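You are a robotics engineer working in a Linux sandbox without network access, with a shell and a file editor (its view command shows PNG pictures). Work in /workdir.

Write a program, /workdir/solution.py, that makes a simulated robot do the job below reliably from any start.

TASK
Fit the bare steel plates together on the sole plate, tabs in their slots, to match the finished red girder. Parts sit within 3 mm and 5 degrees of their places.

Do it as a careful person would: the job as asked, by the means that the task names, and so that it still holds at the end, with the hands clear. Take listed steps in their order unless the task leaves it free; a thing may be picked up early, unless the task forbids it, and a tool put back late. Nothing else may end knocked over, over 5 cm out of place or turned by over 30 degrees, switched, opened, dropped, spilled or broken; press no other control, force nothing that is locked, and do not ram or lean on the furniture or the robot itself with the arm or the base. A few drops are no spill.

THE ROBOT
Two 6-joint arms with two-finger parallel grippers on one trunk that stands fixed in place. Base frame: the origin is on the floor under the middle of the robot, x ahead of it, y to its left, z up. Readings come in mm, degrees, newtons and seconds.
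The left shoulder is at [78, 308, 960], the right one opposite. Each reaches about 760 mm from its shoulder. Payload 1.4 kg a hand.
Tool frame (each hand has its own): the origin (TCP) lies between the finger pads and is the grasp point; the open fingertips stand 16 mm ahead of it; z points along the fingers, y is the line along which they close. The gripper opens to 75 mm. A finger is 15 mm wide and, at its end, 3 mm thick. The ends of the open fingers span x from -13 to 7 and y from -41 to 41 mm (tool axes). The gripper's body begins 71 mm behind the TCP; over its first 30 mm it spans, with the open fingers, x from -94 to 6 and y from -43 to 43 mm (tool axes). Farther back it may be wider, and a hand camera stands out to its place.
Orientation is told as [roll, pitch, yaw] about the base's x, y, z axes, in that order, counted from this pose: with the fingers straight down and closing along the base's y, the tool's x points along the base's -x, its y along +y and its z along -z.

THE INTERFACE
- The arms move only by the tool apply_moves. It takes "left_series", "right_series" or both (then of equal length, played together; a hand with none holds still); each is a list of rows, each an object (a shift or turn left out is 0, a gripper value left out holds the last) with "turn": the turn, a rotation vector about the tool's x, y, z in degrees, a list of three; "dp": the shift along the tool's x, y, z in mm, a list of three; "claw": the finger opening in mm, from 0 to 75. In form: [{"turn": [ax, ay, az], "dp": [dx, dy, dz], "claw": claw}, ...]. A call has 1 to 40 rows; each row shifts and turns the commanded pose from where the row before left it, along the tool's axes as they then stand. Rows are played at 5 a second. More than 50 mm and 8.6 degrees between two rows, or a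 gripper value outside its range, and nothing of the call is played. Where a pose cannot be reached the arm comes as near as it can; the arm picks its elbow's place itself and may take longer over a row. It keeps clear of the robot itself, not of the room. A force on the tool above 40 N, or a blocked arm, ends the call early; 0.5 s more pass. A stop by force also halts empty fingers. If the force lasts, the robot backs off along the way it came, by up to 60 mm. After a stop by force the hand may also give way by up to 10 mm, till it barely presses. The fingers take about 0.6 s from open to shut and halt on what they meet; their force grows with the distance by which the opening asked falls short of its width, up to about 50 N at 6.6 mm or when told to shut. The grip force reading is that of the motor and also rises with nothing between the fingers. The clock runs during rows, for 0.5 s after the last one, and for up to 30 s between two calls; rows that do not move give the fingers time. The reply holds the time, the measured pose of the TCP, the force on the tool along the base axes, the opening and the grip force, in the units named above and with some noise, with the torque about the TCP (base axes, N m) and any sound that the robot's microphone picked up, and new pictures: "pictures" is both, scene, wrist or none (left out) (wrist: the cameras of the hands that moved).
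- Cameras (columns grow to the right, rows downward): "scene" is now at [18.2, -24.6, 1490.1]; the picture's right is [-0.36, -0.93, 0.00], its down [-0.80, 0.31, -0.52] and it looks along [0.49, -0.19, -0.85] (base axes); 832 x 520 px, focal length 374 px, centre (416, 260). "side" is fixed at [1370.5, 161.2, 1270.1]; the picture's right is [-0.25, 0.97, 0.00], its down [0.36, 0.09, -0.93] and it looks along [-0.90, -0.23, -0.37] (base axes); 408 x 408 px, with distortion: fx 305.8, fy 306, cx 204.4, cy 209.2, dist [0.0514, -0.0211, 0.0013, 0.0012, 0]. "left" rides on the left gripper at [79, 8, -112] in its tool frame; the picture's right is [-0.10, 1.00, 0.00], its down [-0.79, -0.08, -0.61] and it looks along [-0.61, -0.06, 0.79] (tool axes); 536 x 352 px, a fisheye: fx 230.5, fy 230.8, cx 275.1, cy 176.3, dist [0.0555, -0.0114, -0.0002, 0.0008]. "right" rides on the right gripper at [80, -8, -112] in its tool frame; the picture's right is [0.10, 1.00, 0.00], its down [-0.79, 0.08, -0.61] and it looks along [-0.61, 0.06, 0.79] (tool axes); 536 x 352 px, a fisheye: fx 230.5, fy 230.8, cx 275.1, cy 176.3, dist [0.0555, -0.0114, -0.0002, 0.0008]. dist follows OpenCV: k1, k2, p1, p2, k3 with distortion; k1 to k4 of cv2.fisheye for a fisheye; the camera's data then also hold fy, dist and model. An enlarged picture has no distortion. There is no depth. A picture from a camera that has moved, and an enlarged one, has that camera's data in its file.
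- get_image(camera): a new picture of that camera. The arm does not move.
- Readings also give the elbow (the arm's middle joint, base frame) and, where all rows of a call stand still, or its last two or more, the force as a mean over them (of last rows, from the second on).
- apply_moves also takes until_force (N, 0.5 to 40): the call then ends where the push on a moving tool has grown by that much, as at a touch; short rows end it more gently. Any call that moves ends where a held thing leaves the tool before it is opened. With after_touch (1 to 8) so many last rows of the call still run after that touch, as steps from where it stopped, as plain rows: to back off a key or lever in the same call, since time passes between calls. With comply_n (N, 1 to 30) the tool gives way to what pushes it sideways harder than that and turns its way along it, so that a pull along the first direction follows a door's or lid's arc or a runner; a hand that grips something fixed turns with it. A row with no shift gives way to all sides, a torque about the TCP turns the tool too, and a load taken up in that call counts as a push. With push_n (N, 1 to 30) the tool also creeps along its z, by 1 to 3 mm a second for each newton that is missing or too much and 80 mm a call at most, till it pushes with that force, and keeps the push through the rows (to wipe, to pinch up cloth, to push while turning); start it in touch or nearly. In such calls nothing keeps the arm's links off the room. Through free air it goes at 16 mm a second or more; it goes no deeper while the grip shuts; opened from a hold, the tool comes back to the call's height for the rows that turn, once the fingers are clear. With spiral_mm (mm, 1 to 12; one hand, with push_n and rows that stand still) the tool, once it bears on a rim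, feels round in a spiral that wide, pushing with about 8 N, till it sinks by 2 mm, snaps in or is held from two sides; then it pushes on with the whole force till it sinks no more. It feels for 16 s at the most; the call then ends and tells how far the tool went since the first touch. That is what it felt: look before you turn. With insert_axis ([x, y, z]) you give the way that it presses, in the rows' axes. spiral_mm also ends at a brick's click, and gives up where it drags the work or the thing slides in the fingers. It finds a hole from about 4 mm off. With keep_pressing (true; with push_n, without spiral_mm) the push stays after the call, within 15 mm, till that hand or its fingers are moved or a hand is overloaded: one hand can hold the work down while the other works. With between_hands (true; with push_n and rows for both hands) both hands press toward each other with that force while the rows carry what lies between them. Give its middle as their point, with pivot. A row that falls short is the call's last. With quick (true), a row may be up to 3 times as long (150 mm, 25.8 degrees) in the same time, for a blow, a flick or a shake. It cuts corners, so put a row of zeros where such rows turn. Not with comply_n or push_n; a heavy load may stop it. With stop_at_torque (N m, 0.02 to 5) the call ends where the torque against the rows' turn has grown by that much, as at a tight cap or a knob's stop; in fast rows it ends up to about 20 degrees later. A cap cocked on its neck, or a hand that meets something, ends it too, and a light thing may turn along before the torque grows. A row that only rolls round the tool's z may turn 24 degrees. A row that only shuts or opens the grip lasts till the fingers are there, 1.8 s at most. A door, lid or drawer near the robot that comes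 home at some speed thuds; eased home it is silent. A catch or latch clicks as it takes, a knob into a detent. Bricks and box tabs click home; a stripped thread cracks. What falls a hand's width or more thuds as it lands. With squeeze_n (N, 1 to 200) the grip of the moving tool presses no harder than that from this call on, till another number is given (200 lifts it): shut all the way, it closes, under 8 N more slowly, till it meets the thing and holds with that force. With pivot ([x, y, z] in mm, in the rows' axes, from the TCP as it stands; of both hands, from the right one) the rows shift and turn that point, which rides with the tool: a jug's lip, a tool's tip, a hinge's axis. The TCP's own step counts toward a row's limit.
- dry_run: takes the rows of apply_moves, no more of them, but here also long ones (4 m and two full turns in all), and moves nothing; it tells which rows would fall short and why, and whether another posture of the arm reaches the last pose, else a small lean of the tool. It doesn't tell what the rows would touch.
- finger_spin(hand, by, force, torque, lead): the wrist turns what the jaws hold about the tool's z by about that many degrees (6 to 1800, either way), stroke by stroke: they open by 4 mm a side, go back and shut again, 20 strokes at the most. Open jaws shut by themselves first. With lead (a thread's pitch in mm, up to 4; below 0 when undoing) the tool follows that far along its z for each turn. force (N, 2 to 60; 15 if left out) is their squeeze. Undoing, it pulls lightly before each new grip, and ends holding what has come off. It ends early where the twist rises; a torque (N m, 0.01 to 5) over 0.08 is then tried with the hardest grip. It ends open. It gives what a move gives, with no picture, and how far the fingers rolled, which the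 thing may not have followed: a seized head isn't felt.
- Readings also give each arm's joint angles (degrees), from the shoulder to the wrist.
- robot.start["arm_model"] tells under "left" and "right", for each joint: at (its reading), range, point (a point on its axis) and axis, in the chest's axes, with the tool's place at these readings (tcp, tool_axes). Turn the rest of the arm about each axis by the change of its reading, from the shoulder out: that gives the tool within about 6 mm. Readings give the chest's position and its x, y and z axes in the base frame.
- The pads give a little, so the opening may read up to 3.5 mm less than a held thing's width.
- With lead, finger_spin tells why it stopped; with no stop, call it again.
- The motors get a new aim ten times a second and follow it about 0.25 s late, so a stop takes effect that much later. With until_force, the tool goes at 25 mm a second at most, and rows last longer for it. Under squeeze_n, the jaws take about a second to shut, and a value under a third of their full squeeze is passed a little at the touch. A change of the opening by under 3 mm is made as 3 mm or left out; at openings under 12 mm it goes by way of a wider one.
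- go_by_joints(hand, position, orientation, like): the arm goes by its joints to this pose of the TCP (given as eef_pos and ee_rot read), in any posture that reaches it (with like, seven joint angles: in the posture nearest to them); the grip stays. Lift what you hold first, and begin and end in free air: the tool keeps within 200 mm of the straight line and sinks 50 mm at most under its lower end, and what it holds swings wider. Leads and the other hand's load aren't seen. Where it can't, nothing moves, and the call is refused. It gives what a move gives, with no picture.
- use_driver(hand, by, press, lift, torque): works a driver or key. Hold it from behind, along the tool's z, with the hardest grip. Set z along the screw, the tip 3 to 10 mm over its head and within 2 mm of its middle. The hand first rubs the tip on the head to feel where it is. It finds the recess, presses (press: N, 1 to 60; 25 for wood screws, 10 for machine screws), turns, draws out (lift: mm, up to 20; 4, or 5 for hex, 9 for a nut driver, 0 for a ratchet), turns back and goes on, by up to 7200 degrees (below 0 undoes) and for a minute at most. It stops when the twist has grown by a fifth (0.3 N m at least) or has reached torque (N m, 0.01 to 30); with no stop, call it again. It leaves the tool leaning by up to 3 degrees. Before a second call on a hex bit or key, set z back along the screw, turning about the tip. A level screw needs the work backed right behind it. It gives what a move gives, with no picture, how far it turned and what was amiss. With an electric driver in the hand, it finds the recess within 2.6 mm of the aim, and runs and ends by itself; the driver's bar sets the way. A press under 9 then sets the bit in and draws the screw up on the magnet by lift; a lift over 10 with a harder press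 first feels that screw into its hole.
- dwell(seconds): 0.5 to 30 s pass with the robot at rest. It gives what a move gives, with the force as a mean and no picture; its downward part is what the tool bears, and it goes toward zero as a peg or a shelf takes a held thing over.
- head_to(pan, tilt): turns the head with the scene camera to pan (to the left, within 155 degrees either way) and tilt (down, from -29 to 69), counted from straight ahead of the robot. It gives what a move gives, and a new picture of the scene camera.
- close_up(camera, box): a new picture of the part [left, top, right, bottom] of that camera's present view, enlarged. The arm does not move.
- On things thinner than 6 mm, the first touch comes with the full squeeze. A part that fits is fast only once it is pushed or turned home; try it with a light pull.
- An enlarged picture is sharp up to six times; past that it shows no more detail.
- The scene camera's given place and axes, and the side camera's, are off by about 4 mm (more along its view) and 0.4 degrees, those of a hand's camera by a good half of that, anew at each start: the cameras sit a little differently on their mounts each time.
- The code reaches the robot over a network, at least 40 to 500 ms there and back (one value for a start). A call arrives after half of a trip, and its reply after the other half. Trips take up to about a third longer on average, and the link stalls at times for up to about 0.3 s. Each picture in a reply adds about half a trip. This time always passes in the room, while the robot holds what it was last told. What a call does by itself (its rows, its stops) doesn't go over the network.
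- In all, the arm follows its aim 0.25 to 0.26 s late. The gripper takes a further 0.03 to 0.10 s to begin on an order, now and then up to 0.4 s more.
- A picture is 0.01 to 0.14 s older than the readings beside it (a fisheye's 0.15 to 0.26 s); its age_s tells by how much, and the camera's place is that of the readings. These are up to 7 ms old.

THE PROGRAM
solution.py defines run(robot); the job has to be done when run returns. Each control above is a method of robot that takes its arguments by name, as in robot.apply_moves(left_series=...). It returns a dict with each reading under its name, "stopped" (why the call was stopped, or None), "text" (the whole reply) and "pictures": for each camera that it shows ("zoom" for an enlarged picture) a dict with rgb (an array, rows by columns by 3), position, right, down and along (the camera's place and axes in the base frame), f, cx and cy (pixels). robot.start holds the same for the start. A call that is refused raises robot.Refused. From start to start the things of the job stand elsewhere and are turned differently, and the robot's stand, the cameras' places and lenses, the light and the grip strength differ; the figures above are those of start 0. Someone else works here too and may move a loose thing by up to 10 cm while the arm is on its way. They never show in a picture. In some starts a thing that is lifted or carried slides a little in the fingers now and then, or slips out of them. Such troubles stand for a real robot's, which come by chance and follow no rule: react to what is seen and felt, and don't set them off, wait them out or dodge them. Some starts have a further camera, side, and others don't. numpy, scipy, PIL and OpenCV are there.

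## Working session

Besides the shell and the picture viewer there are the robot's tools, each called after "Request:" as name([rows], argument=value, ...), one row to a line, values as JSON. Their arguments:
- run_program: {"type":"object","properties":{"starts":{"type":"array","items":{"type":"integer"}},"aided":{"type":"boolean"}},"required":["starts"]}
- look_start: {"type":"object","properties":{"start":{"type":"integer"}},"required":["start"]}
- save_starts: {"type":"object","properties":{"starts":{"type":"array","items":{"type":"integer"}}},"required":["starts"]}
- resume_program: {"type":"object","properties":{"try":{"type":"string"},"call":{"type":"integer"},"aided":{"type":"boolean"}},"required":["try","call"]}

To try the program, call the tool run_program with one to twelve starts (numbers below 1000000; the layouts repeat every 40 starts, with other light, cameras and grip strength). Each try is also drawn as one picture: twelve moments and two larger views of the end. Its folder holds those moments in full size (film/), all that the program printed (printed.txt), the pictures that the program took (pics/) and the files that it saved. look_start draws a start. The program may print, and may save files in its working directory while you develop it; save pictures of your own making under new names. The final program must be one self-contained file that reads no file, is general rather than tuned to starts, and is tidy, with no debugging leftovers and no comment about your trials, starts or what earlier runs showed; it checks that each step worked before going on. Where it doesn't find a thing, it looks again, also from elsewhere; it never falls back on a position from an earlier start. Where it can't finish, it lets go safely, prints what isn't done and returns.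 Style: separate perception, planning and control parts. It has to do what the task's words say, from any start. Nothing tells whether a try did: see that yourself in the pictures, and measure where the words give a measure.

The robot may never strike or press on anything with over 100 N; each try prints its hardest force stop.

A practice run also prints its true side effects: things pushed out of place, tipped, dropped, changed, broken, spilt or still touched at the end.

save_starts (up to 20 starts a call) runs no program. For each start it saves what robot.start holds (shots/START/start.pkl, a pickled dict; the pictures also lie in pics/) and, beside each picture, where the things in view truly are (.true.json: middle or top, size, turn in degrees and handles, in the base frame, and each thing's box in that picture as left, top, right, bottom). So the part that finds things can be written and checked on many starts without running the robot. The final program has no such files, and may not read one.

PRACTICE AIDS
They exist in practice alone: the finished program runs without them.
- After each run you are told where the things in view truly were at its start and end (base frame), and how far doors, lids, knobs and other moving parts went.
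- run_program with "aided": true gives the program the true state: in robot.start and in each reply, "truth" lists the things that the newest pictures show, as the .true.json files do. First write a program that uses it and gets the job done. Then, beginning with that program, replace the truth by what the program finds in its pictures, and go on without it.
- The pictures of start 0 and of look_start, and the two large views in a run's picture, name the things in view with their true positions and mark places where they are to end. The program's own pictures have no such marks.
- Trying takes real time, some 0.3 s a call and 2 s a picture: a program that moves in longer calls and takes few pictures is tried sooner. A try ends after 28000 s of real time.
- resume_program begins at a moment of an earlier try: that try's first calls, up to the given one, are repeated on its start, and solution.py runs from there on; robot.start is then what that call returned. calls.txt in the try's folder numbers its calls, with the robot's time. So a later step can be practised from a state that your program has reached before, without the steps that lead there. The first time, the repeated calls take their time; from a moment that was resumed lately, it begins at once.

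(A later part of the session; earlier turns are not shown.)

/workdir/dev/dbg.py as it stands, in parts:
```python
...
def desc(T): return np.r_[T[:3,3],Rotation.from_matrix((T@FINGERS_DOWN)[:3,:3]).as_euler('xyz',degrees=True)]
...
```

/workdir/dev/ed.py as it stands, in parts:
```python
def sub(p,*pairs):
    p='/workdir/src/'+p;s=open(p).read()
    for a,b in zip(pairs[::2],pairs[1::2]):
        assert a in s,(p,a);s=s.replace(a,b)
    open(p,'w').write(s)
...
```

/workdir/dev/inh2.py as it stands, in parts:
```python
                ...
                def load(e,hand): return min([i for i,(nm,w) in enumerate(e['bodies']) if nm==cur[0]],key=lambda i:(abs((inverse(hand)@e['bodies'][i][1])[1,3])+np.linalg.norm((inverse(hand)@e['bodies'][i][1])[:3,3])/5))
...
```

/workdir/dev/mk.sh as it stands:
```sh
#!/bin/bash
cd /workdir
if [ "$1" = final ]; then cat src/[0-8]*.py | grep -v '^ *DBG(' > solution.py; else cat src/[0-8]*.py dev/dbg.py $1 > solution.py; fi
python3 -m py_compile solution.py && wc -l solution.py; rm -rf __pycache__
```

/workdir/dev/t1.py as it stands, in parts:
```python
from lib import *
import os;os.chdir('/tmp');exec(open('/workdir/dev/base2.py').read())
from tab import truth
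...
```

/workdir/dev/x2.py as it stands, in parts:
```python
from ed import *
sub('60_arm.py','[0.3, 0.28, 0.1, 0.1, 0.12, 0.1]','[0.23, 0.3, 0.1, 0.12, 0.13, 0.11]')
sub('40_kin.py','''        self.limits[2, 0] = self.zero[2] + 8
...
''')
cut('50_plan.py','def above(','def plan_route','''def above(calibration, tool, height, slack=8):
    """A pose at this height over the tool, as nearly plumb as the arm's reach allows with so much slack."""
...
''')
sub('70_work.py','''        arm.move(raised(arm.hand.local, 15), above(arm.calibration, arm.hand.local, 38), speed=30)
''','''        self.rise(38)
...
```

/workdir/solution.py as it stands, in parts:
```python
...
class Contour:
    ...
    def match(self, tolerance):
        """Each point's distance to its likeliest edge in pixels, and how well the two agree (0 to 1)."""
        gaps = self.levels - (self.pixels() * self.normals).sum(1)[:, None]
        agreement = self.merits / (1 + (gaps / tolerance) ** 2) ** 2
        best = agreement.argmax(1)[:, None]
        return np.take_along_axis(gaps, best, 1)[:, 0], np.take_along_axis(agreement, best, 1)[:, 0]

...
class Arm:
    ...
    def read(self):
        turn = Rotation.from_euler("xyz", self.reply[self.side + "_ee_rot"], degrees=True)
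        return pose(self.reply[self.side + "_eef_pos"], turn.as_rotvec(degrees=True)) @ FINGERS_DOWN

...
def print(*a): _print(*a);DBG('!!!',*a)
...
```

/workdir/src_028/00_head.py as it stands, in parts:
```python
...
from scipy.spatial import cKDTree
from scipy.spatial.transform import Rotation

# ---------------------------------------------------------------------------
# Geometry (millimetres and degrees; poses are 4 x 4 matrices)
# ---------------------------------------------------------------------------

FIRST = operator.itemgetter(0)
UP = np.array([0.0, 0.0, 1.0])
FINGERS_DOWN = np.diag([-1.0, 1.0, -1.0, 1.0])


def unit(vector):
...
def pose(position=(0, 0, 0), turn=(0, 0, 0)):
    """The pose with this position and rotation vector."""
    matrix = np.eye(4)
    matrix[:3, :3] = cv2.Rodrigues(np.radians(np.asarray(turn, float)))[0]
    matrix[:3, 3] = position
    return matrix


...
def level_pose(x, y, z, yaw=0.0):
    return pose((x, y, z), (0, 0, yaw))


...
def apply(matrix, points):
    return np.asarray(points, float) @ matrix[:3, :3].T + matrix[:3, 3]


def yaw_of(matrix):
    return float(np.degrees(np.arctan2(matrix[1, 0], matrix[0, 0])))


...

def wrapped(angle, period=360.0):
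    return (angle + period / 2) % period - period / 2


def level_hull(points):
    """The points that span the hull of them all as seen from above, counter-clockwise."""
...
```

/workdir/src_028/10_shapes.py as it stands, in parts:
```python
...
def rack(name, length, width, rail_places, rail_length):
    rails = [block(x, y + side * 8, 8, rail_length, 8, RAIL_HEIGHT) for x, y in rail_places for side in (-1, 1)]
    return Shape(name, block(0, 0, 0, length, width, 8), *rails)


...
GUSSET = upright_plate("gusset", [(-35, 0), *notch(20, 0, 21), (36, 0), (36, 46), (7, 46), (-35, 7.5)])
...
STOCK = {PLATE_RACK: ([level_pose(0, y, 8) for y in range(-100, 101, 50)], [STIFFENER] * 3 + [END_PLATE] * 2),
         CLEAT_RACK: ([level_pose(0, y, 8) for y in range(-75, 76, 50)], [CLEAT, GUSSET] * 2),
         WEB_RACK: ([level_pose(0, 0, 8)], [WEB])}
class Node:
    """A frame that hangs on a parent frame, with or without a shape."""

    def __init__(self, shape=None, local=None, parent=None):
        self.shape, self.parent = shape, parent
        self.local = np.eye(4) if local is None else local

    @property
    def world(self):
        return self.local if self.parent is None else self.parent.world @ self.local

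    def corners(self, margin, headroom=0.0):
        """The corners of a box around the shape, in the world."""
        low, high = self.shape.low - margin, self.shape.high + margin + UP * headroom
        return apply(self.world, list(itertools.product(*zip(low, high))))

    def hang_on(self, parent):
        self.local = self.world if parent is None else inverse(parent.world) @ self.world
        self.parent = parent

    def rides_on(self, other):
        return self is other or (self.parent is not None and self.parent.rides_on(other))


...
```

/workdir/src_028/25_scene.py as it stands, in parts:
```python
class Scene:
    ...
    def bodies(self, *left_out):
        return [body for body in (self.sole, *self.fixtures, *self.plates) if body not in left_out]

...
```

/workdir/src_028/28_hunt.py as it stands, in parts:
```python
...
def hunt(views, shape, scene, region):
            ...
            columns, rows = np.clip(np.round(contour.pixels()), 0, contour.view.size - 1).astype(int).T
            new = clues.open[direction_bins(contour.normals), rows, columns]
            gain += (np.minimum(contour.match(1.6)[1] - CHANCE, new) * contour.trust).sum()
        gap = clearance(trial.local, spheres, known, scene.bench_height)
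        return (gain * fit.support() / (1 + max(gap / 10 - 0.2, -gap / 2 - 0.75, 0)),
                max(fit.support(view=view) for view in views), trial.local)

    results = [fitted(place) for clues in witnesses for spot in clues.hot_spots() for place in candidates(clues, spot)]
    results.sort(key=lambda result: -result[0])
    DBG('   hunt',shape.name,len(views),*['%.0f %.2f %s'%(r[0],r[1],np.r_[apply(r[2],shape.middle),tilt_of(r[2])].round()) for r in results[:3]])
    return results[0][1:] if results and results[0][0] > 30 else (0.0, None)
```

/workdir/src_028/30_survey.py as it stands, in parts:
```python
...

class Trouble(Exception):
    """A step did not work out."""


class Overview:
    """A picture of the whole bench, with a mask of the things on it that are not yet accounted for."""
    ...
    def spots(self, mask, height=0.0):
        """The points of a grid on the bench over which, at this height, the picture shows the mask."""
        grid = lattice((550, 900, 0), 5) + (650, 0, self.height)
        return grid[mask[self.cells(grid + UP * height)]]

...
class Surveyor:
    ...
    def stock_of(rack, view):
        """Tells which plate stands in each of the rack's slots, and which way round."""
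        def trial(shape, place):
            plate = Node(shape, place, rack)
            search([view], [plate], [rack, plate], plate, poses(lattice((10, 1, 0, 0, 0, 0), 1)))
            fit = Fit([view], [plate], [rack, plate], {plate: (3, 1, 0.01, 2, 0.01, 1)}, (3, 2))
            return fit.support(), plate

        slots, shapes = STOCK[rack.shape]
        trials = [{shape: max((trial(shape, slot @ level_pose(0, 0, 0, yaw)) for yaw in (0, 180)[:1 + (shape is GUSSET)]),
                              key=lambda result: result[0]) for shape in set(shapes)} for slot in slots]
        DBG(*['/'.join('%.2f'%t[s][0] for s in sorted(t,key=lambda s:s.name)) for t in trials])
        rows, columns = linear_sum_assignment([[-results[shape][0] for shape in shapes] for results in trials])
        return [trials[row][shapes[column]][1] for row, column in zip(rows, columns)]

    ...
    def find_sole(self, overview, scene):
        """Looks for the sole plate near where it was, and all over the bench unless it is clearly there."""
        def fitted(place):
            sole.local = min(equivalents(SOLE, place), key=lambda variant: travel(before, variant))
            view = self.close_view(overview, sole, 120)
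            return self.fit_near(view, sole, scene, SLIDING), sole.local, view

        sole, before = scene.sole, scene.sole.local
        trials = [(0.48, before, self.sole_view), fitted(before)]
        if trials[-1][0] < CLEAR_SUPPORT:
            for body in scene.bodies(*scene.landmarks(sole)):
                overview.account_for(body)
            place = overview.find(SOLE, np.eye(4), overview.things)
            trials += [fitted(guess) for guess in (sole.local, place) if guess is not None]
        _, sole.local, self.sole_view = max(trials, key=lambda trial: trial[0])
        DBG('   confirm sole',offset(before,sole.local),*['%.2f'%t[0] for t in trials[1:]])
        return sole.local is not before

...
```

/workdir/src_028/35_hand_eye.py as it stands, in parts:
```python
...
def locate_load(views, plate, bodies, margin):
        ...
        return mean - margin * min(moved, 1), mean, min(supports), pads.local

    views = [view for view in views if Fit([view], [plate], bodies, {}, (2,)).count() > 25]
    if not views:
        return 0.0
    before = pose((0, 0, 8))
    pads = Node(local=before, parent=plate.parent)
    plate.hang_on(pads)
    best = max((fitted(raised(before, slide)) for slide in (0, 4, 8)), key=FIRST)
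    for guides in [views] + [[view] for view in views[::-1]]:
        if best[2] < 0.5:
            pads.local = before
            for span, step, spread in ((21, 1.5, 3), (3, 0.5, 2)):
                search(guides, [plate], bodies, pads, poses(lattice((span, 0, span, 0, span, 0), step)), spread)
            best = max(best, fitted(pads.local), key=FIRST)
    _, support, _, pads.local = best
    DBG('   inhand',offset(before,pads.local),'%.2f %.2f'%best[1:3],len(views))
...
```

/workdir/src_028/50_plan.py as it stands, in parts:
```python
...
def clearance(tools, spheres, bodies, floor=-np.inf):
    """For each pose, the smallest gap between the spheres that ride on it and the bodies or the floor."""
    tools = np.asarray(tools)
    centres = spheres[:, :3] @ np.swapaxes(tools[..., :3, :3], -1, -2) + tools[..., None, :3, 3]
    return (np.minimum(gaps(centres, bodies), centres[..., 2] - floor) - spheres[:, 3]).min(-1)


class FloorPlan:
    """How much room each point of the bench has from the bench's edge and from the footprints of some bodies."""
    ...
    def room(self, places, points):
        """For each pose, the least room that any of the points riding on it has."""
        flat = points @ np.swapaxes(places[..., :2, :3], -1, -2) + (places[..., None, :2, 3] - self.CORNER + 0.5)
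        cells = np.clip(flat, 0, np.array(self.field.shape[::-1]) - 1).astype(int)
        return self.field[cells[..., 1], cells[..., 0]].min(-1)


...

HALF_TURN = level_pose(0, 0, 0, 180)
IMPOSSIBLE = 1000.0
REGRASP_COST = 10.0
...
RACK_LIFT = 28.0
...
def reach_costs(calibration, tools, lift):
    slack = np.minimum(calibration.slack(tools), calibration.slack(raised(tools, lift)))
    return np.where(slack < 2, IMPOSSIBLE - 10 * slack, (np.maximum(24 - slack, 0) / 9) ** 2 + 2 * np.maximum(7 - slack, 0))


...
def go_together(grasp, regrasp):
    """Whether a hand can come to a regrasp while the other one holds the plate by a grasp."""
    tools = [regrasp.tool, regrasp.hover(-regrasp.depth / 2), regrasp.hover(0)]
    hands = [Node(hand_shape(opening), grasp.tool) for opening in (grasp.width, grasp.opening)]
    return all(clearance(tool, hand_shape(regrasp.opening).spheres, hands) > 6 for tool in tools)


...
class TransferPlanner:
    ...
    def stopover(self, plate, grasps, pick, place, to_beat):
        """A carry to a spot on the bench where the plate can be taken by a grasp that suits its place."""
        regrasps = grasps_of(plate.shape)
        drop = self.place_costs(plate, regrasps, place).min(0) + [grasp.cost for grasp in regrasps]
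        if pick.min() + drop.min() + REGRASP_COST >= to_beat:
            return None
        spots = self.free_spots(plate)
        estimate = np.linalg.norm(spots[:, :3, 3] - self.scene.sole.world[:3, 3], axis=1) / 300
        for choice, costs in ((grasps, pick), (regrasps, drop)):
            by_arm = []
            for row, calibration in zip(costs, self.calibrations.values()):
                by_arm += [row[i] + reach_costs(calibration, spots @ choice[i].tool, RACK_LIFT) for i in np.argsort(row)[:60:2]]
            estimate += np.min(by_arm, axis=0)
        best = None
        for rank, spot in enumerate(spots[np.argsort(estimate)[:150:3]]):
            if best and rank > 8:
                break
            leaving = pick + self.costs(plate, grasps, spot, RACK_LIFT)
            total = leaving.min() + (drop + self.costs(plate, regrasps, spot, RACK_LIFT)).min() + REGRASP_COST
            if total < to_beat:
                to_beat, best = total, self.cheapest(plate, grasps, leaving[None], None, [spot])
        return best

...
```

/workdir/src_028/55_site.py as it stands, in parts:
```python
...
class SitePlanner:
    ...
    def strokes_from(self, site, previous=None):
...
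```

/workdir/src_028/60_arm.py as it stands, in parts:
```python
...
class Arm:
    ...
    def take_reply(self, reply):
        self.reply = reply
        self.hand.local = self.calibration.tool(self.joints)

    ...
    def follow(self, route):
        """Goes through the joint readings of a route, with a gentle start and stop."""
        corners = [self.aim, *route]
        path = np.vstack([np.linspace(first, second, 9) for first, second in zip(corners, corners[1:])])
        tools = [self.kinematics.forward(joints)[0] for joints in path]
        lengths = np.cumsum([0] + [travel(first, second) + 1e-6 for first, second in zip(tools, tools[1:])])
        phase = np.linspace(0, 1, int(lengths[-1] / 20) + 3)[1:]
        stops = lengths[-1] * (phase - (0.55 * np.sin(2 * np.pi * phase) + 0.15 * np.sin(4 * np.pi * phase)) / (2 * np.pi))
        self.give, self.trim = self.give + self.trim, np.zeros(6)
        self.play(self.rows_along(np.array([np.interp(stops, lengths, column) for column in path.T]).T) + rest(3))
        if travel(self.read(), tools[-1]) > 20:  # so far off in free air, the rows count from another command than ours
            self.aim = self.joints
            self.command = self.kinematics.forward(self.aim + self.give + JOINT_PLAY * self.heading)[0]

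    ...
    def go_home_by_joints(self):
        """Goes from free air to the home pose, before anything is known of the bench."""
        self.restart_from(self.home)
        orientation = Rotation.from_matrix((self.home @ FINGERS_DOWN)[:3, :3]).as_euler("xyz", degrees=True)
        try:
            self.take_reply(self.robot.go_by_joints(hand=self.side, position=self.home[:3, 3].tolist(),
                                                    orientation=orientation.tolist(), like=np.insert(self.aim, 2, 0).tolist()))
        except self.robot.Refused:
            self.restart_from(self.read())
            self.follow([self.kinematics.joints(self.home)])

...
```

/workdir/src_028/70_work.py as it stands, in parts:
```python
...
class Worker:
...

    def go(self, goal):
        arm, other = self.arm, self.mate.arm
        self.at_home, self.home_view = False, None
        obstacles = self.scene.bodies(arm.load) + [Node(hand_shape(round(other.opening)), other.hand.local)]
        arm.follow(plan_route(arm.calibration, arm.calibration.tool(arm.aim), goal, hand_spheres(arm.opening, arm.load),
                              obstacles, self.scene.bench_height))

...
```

```bash
cd /workdir; cat src/55_site.py; cat dev/dbg.py; cat dev/ed.py; cat dev/sm.py
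```

```text
# ---------------------------------------------------------------------------
# Planning: sliding the sole plate to where the arms reach all its places
# ---------------------------------------------------------------------------

BENCH_FRICTION = 0.4
STROKE_COST = 5.0
STROKE_LENGTHS = np.cumsum(np.linspace(4, 15, 22))
SOLE_FOOTPRINT = np.vstack([evenly_along(np.c_[rectangle(0, 0, 260, 110) * 2, np.zeros(8)][:5], 149), np.zeros(3)])


@functools.cache
def sole_grasps():
    """Pinches of the sole plate between one of its slots and its rim, by their point."""
    grasps = {}
    for i, j, turn, tilt in itertools.product((-1, 1), (-1, 1), (0, 180), (15, 28, 36, 42)):
        for point, yaw, width in (((123.75 * i, 28 * j, 0), 90, 12.5), ((85 * i, 29.25 * j, 0), 0, 51.5)):
            tool = level_pose(*point, yaw + turn) @ fingertips_at((tilt / 6 - 2, 0, 1 + tilt / 9), 0, tilt)
            grasps.setdefault(point, []).append(Grasp(tool, width, width + 4, 8, ((tilt - 20) / 18) ** 2))
    return grasps


def slide(point, headings, relief):
    """How the sole plate moves, in its own axes, when it is pulled at a point by a hand that bears relief newtons.

    Gives its shift and its turn for a millimetre of the point's way, and the force that this takes.
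    """
    weight = NEWTONS[SOLE] - relief
    centre = -np.array(point) * relief / weight
    lever, radius = point - centre, 78 - 3.5 * relief
    turn = np.cross(lever, headings) / (radius ** 2 + lever @ lever)
    shift = headings - np.cross(turn, lever)
    force = BENCH_FRICTION * weight * shift / np.linalg.norm(shift + radius * turn, axis=-1, keepdims=True)
    return shift - np.cross(turn, centre), np.degrees(turn), force + UP * relief


@functools.cache
def stroke_table(point, relief):
    """The sole plate's poses along straight pulls of the point in all directions, from where it lies."""
    headings = poses(np.outer(np.arange(0, 360, 12.0), (0, 0, 0, 0, 0, 1)))[:, :3, 0]
    table = [np.tile(np.eye(4), (len(headings), 1, 1))]
    for step in np.diff(STROKE_LENGTHS, prepend=0):
        shift, turn, _ = slide(point, np.einsum("nk,nkj->nj", headings, table[-1][:, :3, :3]), relief)
        table.append(table[-1] @ poses(step * np.hstack([shift, turn])))
    return np.stack(table[1:], 1)


def end_distances(sites, others):
    """How far the two ends of the sole plate have to go from each of the sites to each of the others."""
    def ends(places):
        return [(places[:, :2, 3] + reach * places[:, :2, 0]) @ (1, 1j) for reach in (-125, 125)]

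    (a, b), (c, d) = [end[:, None] for end in ends(sites)], ends(others)
    return np.minimum(abs(a - c) + abs(b - d), abs(a - d) + abs(b - c))


class Stroke:
    """One pull of the sole plate: the arm, its grasp and relief, the plate's path, and the stroke before."""

    def __init__(self, side, grasp, point, relief, path, previous, cost):
        self.side, self.grasp, self.point, self.relief, self.path = side, grasp, point, relief, path
        self.first = previous.first if previous else self
        self.cost = STROKE_COST + cost + STROKE_LENGTHS[len(path) - 1] / 100 + (previous.cost if previous else 0)


class SitePlanner:
    """Rates poses of the sole plate by how well the girder can be built there, and finds strokes to a good one."""

    def __init__(self, planner):
        self.scene, self.calibrations = planner.scene, planner.calibrations
        self.origin = self.scene.sole.local
        self.floor_plan = FloorPlan(self.scene.outline, self.scene.bodies(self.scene.sole))
        grid = lattice((220, 150, 0, 0, 0, 90), (10, 15, 1, 1, 1, 7.5)) + (480, *self.scene.sole.local[1:3, 3], 0, 0, 0)
        sites = np.concatenate([batch[self.is_free(batch)] for batch in np.array_split(poses(grid), 20)])
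        trial_sites = sites[::len(sites) // 90 + 1]
        trial_sites = np.concatenate([trial_sites, trial_sites @ HALF_TURN])
        picks = {plate: planner.pick_costs(plate, grasps_of(plate.shape)) for plate in self.scene.plates}
        self.options = [self.options_for(index, picks, trial_sites) for index in range(len(PLACES))]
        costs = self.costs(sites)
        best = np.argsort(costs)[:400:2]
        self.targets, self.target_costs = sites[best], costs[best]

    def is_free(self, sites):
        return self.floor_plan.room(sites, SOLE_FOOTPRINT) > 3

    def options_for(self, index, picks, trial_sites):
        """For each arm, the tool poses that serve a place best at some site, and their cost for each plate."""
        shape, place = PLACES[index]
        built = [Node(SOLE)] + [Node(*earlier) for earlier in PLACES[:index]]
        grasps, variants = grasps_of(shape), equivalents(shape, place)
        tools = np.array([variant @ grasp.tool for variant in variants for grasp in grasps])
        crowding = np.hstack([crowding_costs(grasps, variant, built, BEARER.high[2] + GAUGE) for variant in variants])
        regrasp = REGRASP_COST + np.array([grasp.cost for grasp in grasps])
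        lifts = np.tile([max(PLUMB_LIFT[shape], grasp.depth - 4) for grasp in grasps], len(variants))
        options = []
        for arm, calibration in enumerate(self.calibrations.values()):
            fixed = crowding + [np.tile(np.minimum(pick[arm], pick.min() + regrasp), len(variants)) - pick.min()
                                for plate, pick in picks.items() if plate.shape is shape]
            kept = np.flatnonzero(fixed.min(0) < IMPOSSIBLE / 2)
            totals = fixed[:, None, kept] + [reach_costs(calibration, site @ tools[kept], lifts[kept])
                                             for site in trial_sites]
            kept = kept[np.unique(totals.argmin(-1)[totals.min(-1) < totals.min() + IMPOSSIBLE + 200])]
            options.append((calibration, tools[kept], lifts[kept], fixed[:, kept]))
        return options

    def one_way_costs(self, sites):
        tables = {}
        for (shape, _), options in zip(PLACES, self.options):
            by_arm = [(fixed[:, None] + reach_costs(calibration, sites[:, None] @ tools, lifts)).min(-1)
                      for calibration, tools, lifts, fixed in options]
            tables.setdefault(shape, []).append(np.min(by_arm, axis=0))
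        return sum(np.min([sum(row[i] for row, i in zip(table, order))
                           for order in itertools.permutations(range(len(table)))], axis=0) for table in tables.values())

    def costs(self, sites):
        """How hard it is to build at each site, plus a little for its distance from where the sole plate lay."""
        return end_distances(sites, self.origin[None])[:, 0] / 50 + np.hstack([
            np.minimum(self.one_way_costs(batch), self.one_way_costs(batch @ HALF_TURN))
            for batch in np.array_split(sites, len(sites) // 300 + 1)])

    def prospects(self, sites):
        """For each site, the cost of a good site nearby and of the way there."""
        return (self.target_costs + end_distances(sites, self.targets) / 5).min(1)

    def hand_is_clear(self, sites, grasp):
        spheres = hand_spheres(grasp.opening)
        spheres[spheres[:, 2] < -15, 3] += 5
        bodies = self.scene.bodies(self.scene.sole)
        return clearance(sites @ grasp.tool, spheres, bodies, self.scene.bench_height - 2).min() > 2

    def strokes_from(self, site, previous=None):
        for point, grasps in sole_grasps().items():
            holds = [(grasp.cost + 2 * reach_costs(calibration, site @ grasp.tool, 12), side, grasp)
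                     for grasp in grasps for side, calibration in self.calibrations.items()
                     if calibration.slack(site @ grasp.tool) > 8 and self.hand_is_clear(site, grasp)]
            holds.sort(key=lambda hold: hold[0])
            for relief in (8, 0) if holds else ():
                paths = site @ stroke_table(point, relief)
                wanted = np.logical_and.accumulate(self.is_free(paths), 1)
                for cost, side, grasp in holds:
                    reached = np.logical_and.accumulate(self.calibrations[side].slack(paths @ grasp.tool) > 8, 1)
                    for heading, step in np.argwhere(wanted & reached):
                        yield Stroke(side, grasp, point, relief, paths[heading, :step + 1], previous, cost)
                    wanted &= ~reached

    def promising(self, strokes, grain, count):
        """The strokes with the best prospects, no two of which end within about grain of each other."""
        ends = np.array([stroke.path[-1] for stroke in strokes])
        ratings = np.hstack([self.prospects(batch) for batch in np.array_split(ends, len(ends) // 1000 + 1)])
        order = np.argsort(ratings + [stroke.cost for stroke in strokes])
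        cells = np.round(np.c_[ends[order, :2, 3], 125 * ends[order, :2, 0]] / grain)
        chosen = (strokes[i] for i in order[np.sort(np.unique(cells, axis=0, return_index=True)[1])][:10 * count])
        return list(itertools.islice((s for s in chosen if self.hand_is_clear(s.path[::-4], s.grasp)), count))

    def next_stroke(self):
        """The first stroke of the best plan, or None if the sole plate is best left where it is."""
        site = self.scene.sole.local
        best, best_cost = None, self.costs(site[None])[0]
        DBG('now',best_cost,'target',self.target_costs[0],twist(self.targets[0]))
        beam = [None]
        for depth in range(1, 6):
            if best_cost < self.target_costs[0] + (STROKE_COST + 1) * depth:
                break
            strokes = [after for before in beam for after in self.strokes_from(before.path[-1] if before else site, before)]
            if not strokes:
                break
            finalists = self.promising(strokes, 5, 100)
            for stroke, cost in zip(finalists, self.costs(np.array([site] + [s.path[-1] for s in finalists]))[1:]):
                if stroke.cost + cost < best_cost:
                    best, best_cost = stroke.first, stroke.cost + cost
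            DBG('depth',depth,best_cost)
            beam = self.promising(strokes, 25, 12)
        return best

    def better_way_round(self):
        """The sole plate's pose, with its two like ends named so that building is easiest."""
        sites = np.array(equivalents(SOLE, self.scene.sole.local))
        return sites[self.one_way_costs(sites).argmin()]




import pickle,time,traceback,resource,warnings
warnings.filterwarnings('ignore','Gimbal')
np.set_printoptions(precision=1,suppress=True,linewidth=200)
def desc(T): return np.r_[T[:3,3],Rotation.from_matrix((T@FINGERS_DOWN)[:3,:3]).as_euler('xyz',degrees=True)]
LOG={};OUT=open('out.txt','w');CALL=[0]
_print=print
def DBG(*a): _print(*a,file=OUT,flush=True)
def print(*a): _print(*a);DBG('!!!',*a)
_take=Arm.take_reply
def take(s,reply):
    _take(s,reply);h=s.side
    LOG[CALL[0]]=dict(tag='move',hand=h,cmd=s.command.copy(),aim=s.aim.copy(),give=s.give.copy(),trim=s.trim.copy(),heading=s.heading.copy(),state=s.calibration.state.copy(),reply={k:v for k,v in reply.items() if k not in('pictures','text')})
    A=s.kinematics.forward(s.aim)[0]
    DBG(CALL[0],h[0],desc(s.hand.local),'err',wrapped(desc(s.read())-desc(A)),'F',reply[h+'_contact_force'],'w',s.opening,reply['stopped'] or '',*['!!! %s'%reply[k] for k in reply if 'reach' in k or 'sound' in k or 'heard' in k])
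Arm.take_reply=take
_vi=View.__init__
def vi(s,p,c):
    _vi(s,p,c);s.n=CALL[0];LOG[s.n]=dict(tag='pic',cam=c.local.copy(),hand=c.parent.local.copy())
View.__init__=vi
_fi=Fit.__init__
def fi(s,views,bodies,blockers,*a,**k):
    _fi(s,views,bodies,blockers,*a,**k)
    for v in views: LOG[v.n].update(world=v.camera.world.copy(),bodies=[(b.shape.name,b.world.copy()) for b in blockers])
Fit.__init__=fi
SHAPES={s.name:s for s in (SOLE,FLANGE,WEB,STIFFENER,END_PLATE,CLEAT,GUSSET,PLATE_RACK,CLEAT_RACK,WEB_RACK,BEARER,SAMPLE)}
class Pk(pickle.Pickler):
    def persistent_id(s,o):
        if isinstance(o,Shape): return o.name
        if isinstance(o,Counted): return 'robot'
        if isinstance(o,(View,SitePlanner)): return 'none'
        if isinstance(o,type) and globals().get(o.__name__) is o: return 'class '+o.__name__
def restore_job(robot,path):
    class U(pickle.Unpickler):
        def persistent_load(s,i): return robot if i=='robot' else None if i=='none' else globals()[i[6:]] if i.startswith('class ') else SHAPES[i]
    return U(open(path,'rb')).load()
def checkpointed(f):
    def g(s,*a):
        Pk(open('ck_%d.pkl'%CALL[0],'wb')).dump(s);DBG('ck',CALL[0],f.__name__,*a);return f(s,*a)
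    return g
Job.complete=checkpointed(Job.complete);Job.take_stock=checkpointed(Job.take_stock);Job.leave=checkpointed(Job.leave)
class Counted:
    def __init__(s,r): s.r=r;s.start=r.start;s.Refused=r.Refused
    def __getattr__(s,n):
        def f(**k):
            CALL[0]+=1;return getattr(s.r,n)(**k)
        return f
_run=run
def run(robot):
    t=time.time()
    try: _run(Counted(robot))
    except Exception: DBG('!!!',traceback.format_exc());raise
    finally:
        DBG('END real %.0f cpu %.0f MB %d'%(time.time()-t,time.process_time(),resource.getrusage(0).ru_maxrss//1024));pickle.dump(LOG,open('log.pkl','wb'))
def sub(p,*pairs):
    p='/workdir/src/'+p;s=open(p).read()
    for a,b in zip(pairs[::2],pairs[1::2]):
        assert a in s,(p,a);s=s.replace(a,b)
    open(p,'w').write(s)
def cut(p,a,b,new):
    p='/workdir/src/'+p;s=open(p).read();i=s.index(a);j=s.index(b,i) if b else len(s);open(p,'w').write(s[:i]+new+s[j:])
import sys,glob,re
import numpy as np
def vec(s): return np.array([float(x) for x in re.search(r'\[([^\]]*)\]',s).group(1).split()])
for d in sorted(glob.glob(f'/workdir/runs/{int(sys.argv[1]):03d}_*')):
    out=[];call=0;name='';last=0
    for l in open(d+'/out.txt'):
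        w=l.split()
        if w and w[0].isdigit(): call=int(w[0])
        if l.startswith('====='):
            if call-last>62 and name: out.append(f'slow {name} {last}-{call}')
            name=w[1];last=call
            if w[1]=='straighten': out.append(f'{call} STRAIGHTEN {w[2]}')
            if w[1]!='stroke' and w[-1]!='sole': out.append(f'{call} stopover {name}')
        if 'inhand' in l and np.abs(vec(l)).max()>2.6: out.append(f'{call} slid {name} {vec(l)[[0,2,4]].round().astype(int)}')
        if l.startswith('RESULT') and np.abs(vec(l)).max()>2: out.append(f'{call} RES {name} {vec(l).round().astype(int)}')
        if l.startswith('!!!') and 'complete' not in l: out.append(f'{call} '+l[4:].strip().replace('Trouble: ','')[:60])
        if l.startswith('END'): out.append(l.strip()[4:])
    print(d.split('_')[-1],'; '.join(out[:14]))
```

```bash
cd /workdir; cat > dev/lint.py <<'EOF'
import ast,collections,re
src=open('/workdir/solution.py').read();tree=ast.parse(src);lines=src.split('\n')
loads=collections.Counter()
for n in ast.walk(tree):
    if isinstance(n,ast.Name) and isinstance(n.ctx,ast.Load): loads[n.id]+=1
    if isinstance(n,ast.Attribute) and isinstance(n.ctx,ast.Load): loads[n.attr]+=1
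for n in ast.walk(tree):
    if isinstance(n,(ast.FunctionDef,ast.ClassDef)) and not loads[n.name] and not n.name.startswith('__'): print('unused def',n.name)
    if isinstance(n,ast.Attribute) and isinstance(n.ctx,ast.Store) and not loads[n.attr]: print('unused attr',n.attr,n.lineno)
    if isinstance(n,(ast.Import,ast.ImportFrom)):
        for a in n.names:
            if not loads[a.asname or a.name]: print('unused import',a.name)
    if isinstance(n,ast.FunctionDef):
        l={m.id for m in ast.walk(n) if isinstance(m,ast.Name) and isinstance(m.ctx,ast.Load)}
        s={m.id for m in ast.walk(n) if isinstance(m,ast.Name) and isinstance(m.ctx,ast.Store)}|{a.arg for a in n.args.args}
        u=s-l-{'_','self'}
        if u: print('unused in',n.name,u)
for n in tree.body:
    if isinstance(n,ast.Assign):
        for m in ast.walk(n.targets[0]):
            if isinstance(m,ast.Name) and not loads[m.id]: print('unused const',m.id)
import builtins
defined={m.id for m in ast.walk(tree) if isinstance(m,ast.Name) and isinstance(m.ctx,ast.Store)}|{m.name for m in ast.walk(tree) if isinstance(m,(ast.FunctionDef,ast.ClassDef,ast.ExceptHandler))}|{m.arg for m in ast.walk(tree) if isinstance(m,ast.arg)}|{a.asname or a.name for m in ast.walk(tree) if isinstance(m,(ast.Import,ast.ImportFrom)) for a in m.names}|set(dir(builtins))
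print('undefined',{m.id for m in ast.walk(tree) if isinstance(m,ast.Name)}-defined)
for i,l in enumerate(lines,1):
    if len(l)>120: print(i,len(l),l.strip())
    if l!=l.rstrip(): print('trailing',i)
    if re.match(r'(def|class|@|# ---)',l) and i>3 and not lines[i-2].startswith(('@','#')) and not(lines[i-2]==''==lines[i-3] and lines[i-4]) and not lines[i-3].startswith('# ---'): print('blank lines',i,l[:30])
print(repr(src[-30:]))
EOF
bash dev/mk.sh final; python3 dev/lint.py
```

```text
2624 solution.py
unused def wrapped
undefined set()
blank lines 20 # ----------------------------
424 125 self.into = np.linalg.inv(np.concatenate([np.zeros((0, 4, 4))] + [body.world @ body.shape.frames for body in solid]))
716 122 coarse = np.pad((255 * self.maps[:, ::self.cell, ::self.cell]).astype(np.uint8), ((0, 0), (pad, pad), (pad, pad)))
722 121 cells = np.clip(np.round(pixels / self.cell) + reach + 1, 0, np.array(windows.shape[2:0:-1]) - 1).astype(int)
748 123 scores = scores[best] - np.maximum(np.abs(clearance(places[best], spheres[::2], known, scene.bench_height)) - 2, 0)
930 122 trials = [{shape: max((trial(shape, slot @ level_pose(0, 0, 0, yaw)) for yaw in (0, 180)[:1 + (shape is GUSSET)]),
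blank lines 1236 # ----------------------------
1495 124 return np.where(slack < 2, IMPOSSIBLE - 10 * slack, (np.maximum(24 - slack, 0) / 9) ** 2 + 2 * np.maximum(7 - slack, 0))
1537 122 return np.array([reach_costs(calibration, tools, lifts) + crowding for calibration in self.calibrations.values()])
1608 122 return spots[FloorPlan(self.scene.outline, self.scene.bodies(plate)).room(spots, foot) > 21 + plate.shape.high[1]]
1621 128 by_arm += [row[i] + reach_costs(calibration, spots @ choice[i].tool, RACK_LIFT) for i in np.argsort(row)[:60:2]]
1655 125 for j in itertools.islice((j for j in np.argsort(onwards) if go_together(grasps[i], regrasps[j])), 0, 36, 3):
1662 131 index = index[clearance(places[index] @ grasp.tool, spheres, scene.bodies(plate), scene.bench_height) > 27]
1780 121 for order in itertools.permutations(range(len(table)))], axis=0) for table in tables.values())
1830 124 strokes = [after for before in beam for after in self.strokes_from(before.path[-1] if before else site, before)]
1950 123 stops = lengths[-1] * (phase - (0.55 * np.sin(2 * np.pi * phase) + 0.15 * np.sin(4 * np.pi * phase)) / (2 * np.pi))
1980 127 orientation=orientation.tolist(), like=np.insert(self.aim, 2, 0).tolist()))
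2253 133 sole.local = level_pose(*apply(site, stroke.point)[:2], sole.local[2, 3], yaw_of(site)) @ pose(np.negative(stroke.point))
blank lines 2453 # ----------------------------
2558 123 elif holder.arm.load.shape is shape and not (holder.is_balked and holder.source.parent in self.scene.fixtures):
'se "The girder is complete.")\n'
```

```bash
cd /workdir; cat > /tmp/e.py <<'EOF'
import sys;sys.path.insert(0,'/workdir/dev')
from ed import *
sub('00_head.py','''def wrapped(angle, period=360.0):
    return (angle + period / 2) % period - period / 2


''','',
'''from scipy.spatial.transform import Rotation

# ---''','''from scipy.spatial.transform import Rotation


class Trouble(Exception):
    """A step did not work out."""


# ---''')
sub('20_vision.py','''        self.into = np.linalg.inv(np.concatenate([np.zeros((0, 4, 4))] + [body.world @ body.shape.frames for body in solid]))
''','''        frames = [body.world @ body.shape.frames for body in solid]
        self.into = np.linalg.inv(np.concatenate([np.zeros((0, 4, 4)), *frames]))
''')
sub('28_hunt.py','''        coarse = np.pad((255 * self.maps[:, ::self.cell, ::self.cell]).astype(np.uint8), ((0, 0), (pad, pad), (pad, pad)))
''','''        coarse = (255 * self.maps[:, ::self.cell, ::self.cell]).astype(np.uint8)
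        coarse = np.pad(coarse, ((0, 0), (pad, pad), (pad, pad)))
''',
'''            cells = np.clip(np.round(pixels / self.cell) + reach + 1, 0, np.array(windows.shape[2:0:-1]) - 1).astype(int)
''','''            cells = np.round(pixels / self.cell) + reach + 1
            cells = np.clip(cells, 0, np.array(windows.shape[2:0:-1]) - 1).astype(int)
''',
'''        scores = scores[best] - np.maximum(np.abs(clearance(places[best], spheres[::2], known, scene.bench_height)) - 2, 0)
''','''        room = clearance(places[best], spheres[::2], known, scene.bench_height)
        scores = scores[best] - np.maximum(np.abs(room) - 2, 0)
''',
'''    results.sort(key=lambda result: -result[0])
''','''    results.sort(key=FIRST, reverse=True)
''')
sub('30_survey.py','''class Trouble(Exception):
    """A step did not work out."""


''','',
'''        slots, shapes = STOCK[rack.shape]
        trials = [{shape: max((trial(shape, slot @ level_pose(0, 0, 0, yaw)) for yaw in (0, 180)[:1 + (shape is GUSSET)]),
                              key=lambda result: result[0]) for shape in set(shapes)} for slot in slots]
''','''        def either_way(shape, slot):
            places = [slot, slot @ HALF_TURN] if shape is GUSSET else [slot]
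            return max((trial(shape, place) for place in places), key=FIRST)

        slots, shapes = STOCK[rack.shape]
        trials = [{shape: either_way(shape, slot) for shape in set(shapes)} for slot in slots]
''',
'key=lambda trial: trial[0])','key=FIRST)','key=lambda result: result[0])','key=FIRST)')
sub('00_head.py','''FINGERS_DOWN = np.diag([-1.0, 1.0, -1.0, 1.0])
''','''FINGERS_DOWN = np.diag([-1.0, 1.0, -1.0, 1.0])
HALF_TURN = np.diag([-1.0, -1.0, 1.0, 1.0])
''')
sub('50_plan.py','HALF_TURN = level_pose(0, 0, 0, 180)\n','',
'''    return np.where(slack < 2, IMPOSSIBLE - 10 * slack, (np.maximum(24 - slack, 0) / 9) ** 2 + 2 * np.maximum(7 - slack, 0))
''','''    strain = (np.maximum(24 - slack, 0) / 9) ** 2 + 2 * np.maximum(7 - slack, 0)
    return np.where(slack < 2, IMPOSSIBLE - 10 * slack, strain)
''',
'''        return np.array([reach_costs(calibration, tools, lifts) + crowding for calibration in self.calibrations.values()])
''','''        return crowding + [reach_costs(calibration, tools, lifts) for calibration in self.calibrations.values()]
''',
'''        return spots[FloorPlan(self.scene.outline, self.scene.bodies(plate)).room(spots, foot) > 21 + plate.shape.high[1]]
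''','''        room = FloorPlan(self.scene.outline, self.scene.bodies(plate)).room(spots, foot)
        return spots[room > 21 + plate.shape.high[1]]
''',
'''            by_arm = []
            for row, calibration in zip(costs, self.calibrations.values()):
                by_arm += [row[i] + reach_costs(calibration, spots @ choice[i].tool, RACK_LIFT) for i in np.argsort(row)[:60:2]]
            estimate += np.min(by_arm, axis=0)
''','''            estimate += np.min([row[i] + reach_costs(calibration, spots @ choice[i].tool, RACK_LIFT)
                                for row, calibration in zip(costs, self.calibrations.values())
                                for i in np.argsort(row)[:60:2]], axis=0)
''',
'''                for j in itertools.islice((j for j in np.argsort(onwards) if go_together(grasps[i], regrasps[j])), 0, 36, 3):
''','''                partners = (j for j in np.argsort(onwards) if go_together(grasps[i], regrasps[j]))
                for j in itertools.islice(partners, 0, 36, 3):
''',
'''                        index = index[clearance(places[index] @ grasp.tool, spheres, scene.bodies(plate), scene.bench_height) > 27]
''','''                        room = clearance(places[index] @ grasp.tool, spheres, scene.bodies(plate), scene.bench_height)
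                        index = index[room > 27]
''')
sub('55_site.py','''        return sum(np.min([sum(row[i] for row, i in zip(table, order))
                           for order in itertools.permutations(range(len(table)))], axis=0) for table in tables.values())
''','''        return sum(np.min([sum(row[i] for row, i in zip(table, order))
                           for order in itertools.permutations(range(len(table)))], axis=0)
                   for table in tables.values())
''',
'''            strokes = [after for before in beam for after in self.strokes_from(before.path[-1] if before else site, before)]
''','''            strokes = [after for before in beam
                       for after in self.strokes_from(before.path[-1] if before else site, before)]
''','key=lambda hold: hold[0])','key=FIRST)')
sub('60_arm.py','''        phase = np.linspace(0, 1, int(lengths[-1] / 20) + 3)[1:]
        stops = lengths[-1] * (phase - (0.55 * np.sin(2 * np.pi * phase) + 0.15 * np.sin(4 * np.pi * phase)) / (2 * np.pi))
''','''        phase = np.linspace(0, 2 * np.pi, int(lengths[-1] / 20) + 3)[1:]
        stops = lengths[-1] * (phase - 0.55 * np.sin(phase) - 0.15 * np.sin(2 * phase)) / (2 * np.pi)
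''',
'''            self.take_reply(self.robot.go_by_joints(hand=self.side, position=self.home[:3, 3].tolist(),
                                                    orientation=orientation.tolist(), like=np.insert(self.aim, 2, 0).tolist()))
''','''            self.take_reply(self.robot.go_by_joints(hand=self.side, position=self.home[:3, 3].tolist(),
                                                    orientation=orientation.tolist(),
                                                    like=np.insert(self.aim, 2, 0).tolist()))
''')
sub('70_work.py','''            sole.local = level_pose(*apply(site, stroke.point)[:2], sole.local[2, 3], yaw_of(site)) @ pose(np.negative(stroke.point))
''','''            x, y, _ = apply(site, stroke.point)
            sole.local = level_pose(x, y, sole.local[2, 3], yaw_of(site)) @ pose(np.negative(stroke.point))
''')
import glob
for p in sorted(glob.glob('/workdir/src/*.py')):
    s=open(p).read().strip('\n')
    open(p,'w').write(s+('\n' if '80_' in p else '\n\n\n'))
s=open('/workdir/dev/dbg.py').read()
if 'def wrapped' not in s:
    open('/workdir/dev/dbg.py','w').write(s.replace('def desc(T)','def wrapped(a,p=360.0): return (a+p/2)%p-p/2\ndef desc(T)',1))
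EOF
python3 /tmp/e.py; bash dev/mk.sh final; python3 dev/lint.py; grep -l -i refus runs/02[3-8]*/out.txt runs/01[6-9]*/out.txt; grep -n wrapped dev/*.py | cut -c1-60 | head; bash dev/mk.sh
```

```text
2637 solution.py
undefined set()
2571 123 elif holder.arm.load.shape is shape and not (holder.is_balked and holder.source.parent in self.scene.fixtures):
'se "The girder is complete.")\n'
dev/dbg.py:6:def wrapped(a,p=360.0): return (a+p/2)%p-p/2
dev/dbg.py:17:    DBG(CALL[0],h[0],desc(s.hand.local),'err',
dev/e4.py:5:    yaw=wrapped(yaw_of(sole.local)+90,180)
dev/v2.py:12:        out.append('%.2f %3.0f %3.0f %3.0f'%(sc
dev/v3.py:20:    print('    ',' '.join('%s(%.0f,%.0f,%.0f)'%
2714 solution.py
```

```bash
cd /workdir; cat > /tmp/e.py <<'EOF'
import sys;sys.path.insert(0,'/workdir/dev')
from ed import *
sub('80_job.py','''            elif holder.arm.load.shape is shape and not (holder.is_balked and holder.source.parent in self.scene.fixtures):
''','''            elif holder.arm.load.shape is shape and not holder.wants_new_grasp:
''')
sub('70_work.py','''    def go(self, goal):
''','''    @property
    def wants_new_grasp(self):
        """Whether the plate would not go in as it is held, and has a rack to go back to."""
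        return self.is_balked and self.source.parent in self.scene.fixtures

    def go(self, goal):
''')
EOF
python3 /tmp/e.py; bash dev/mk.sh final; python3 dev/lint.py; bash dev/mk.sh
```

```text
2642 solution.py
undefined set()
'se "The girder is complete.")\n'
2719 solution.py
```

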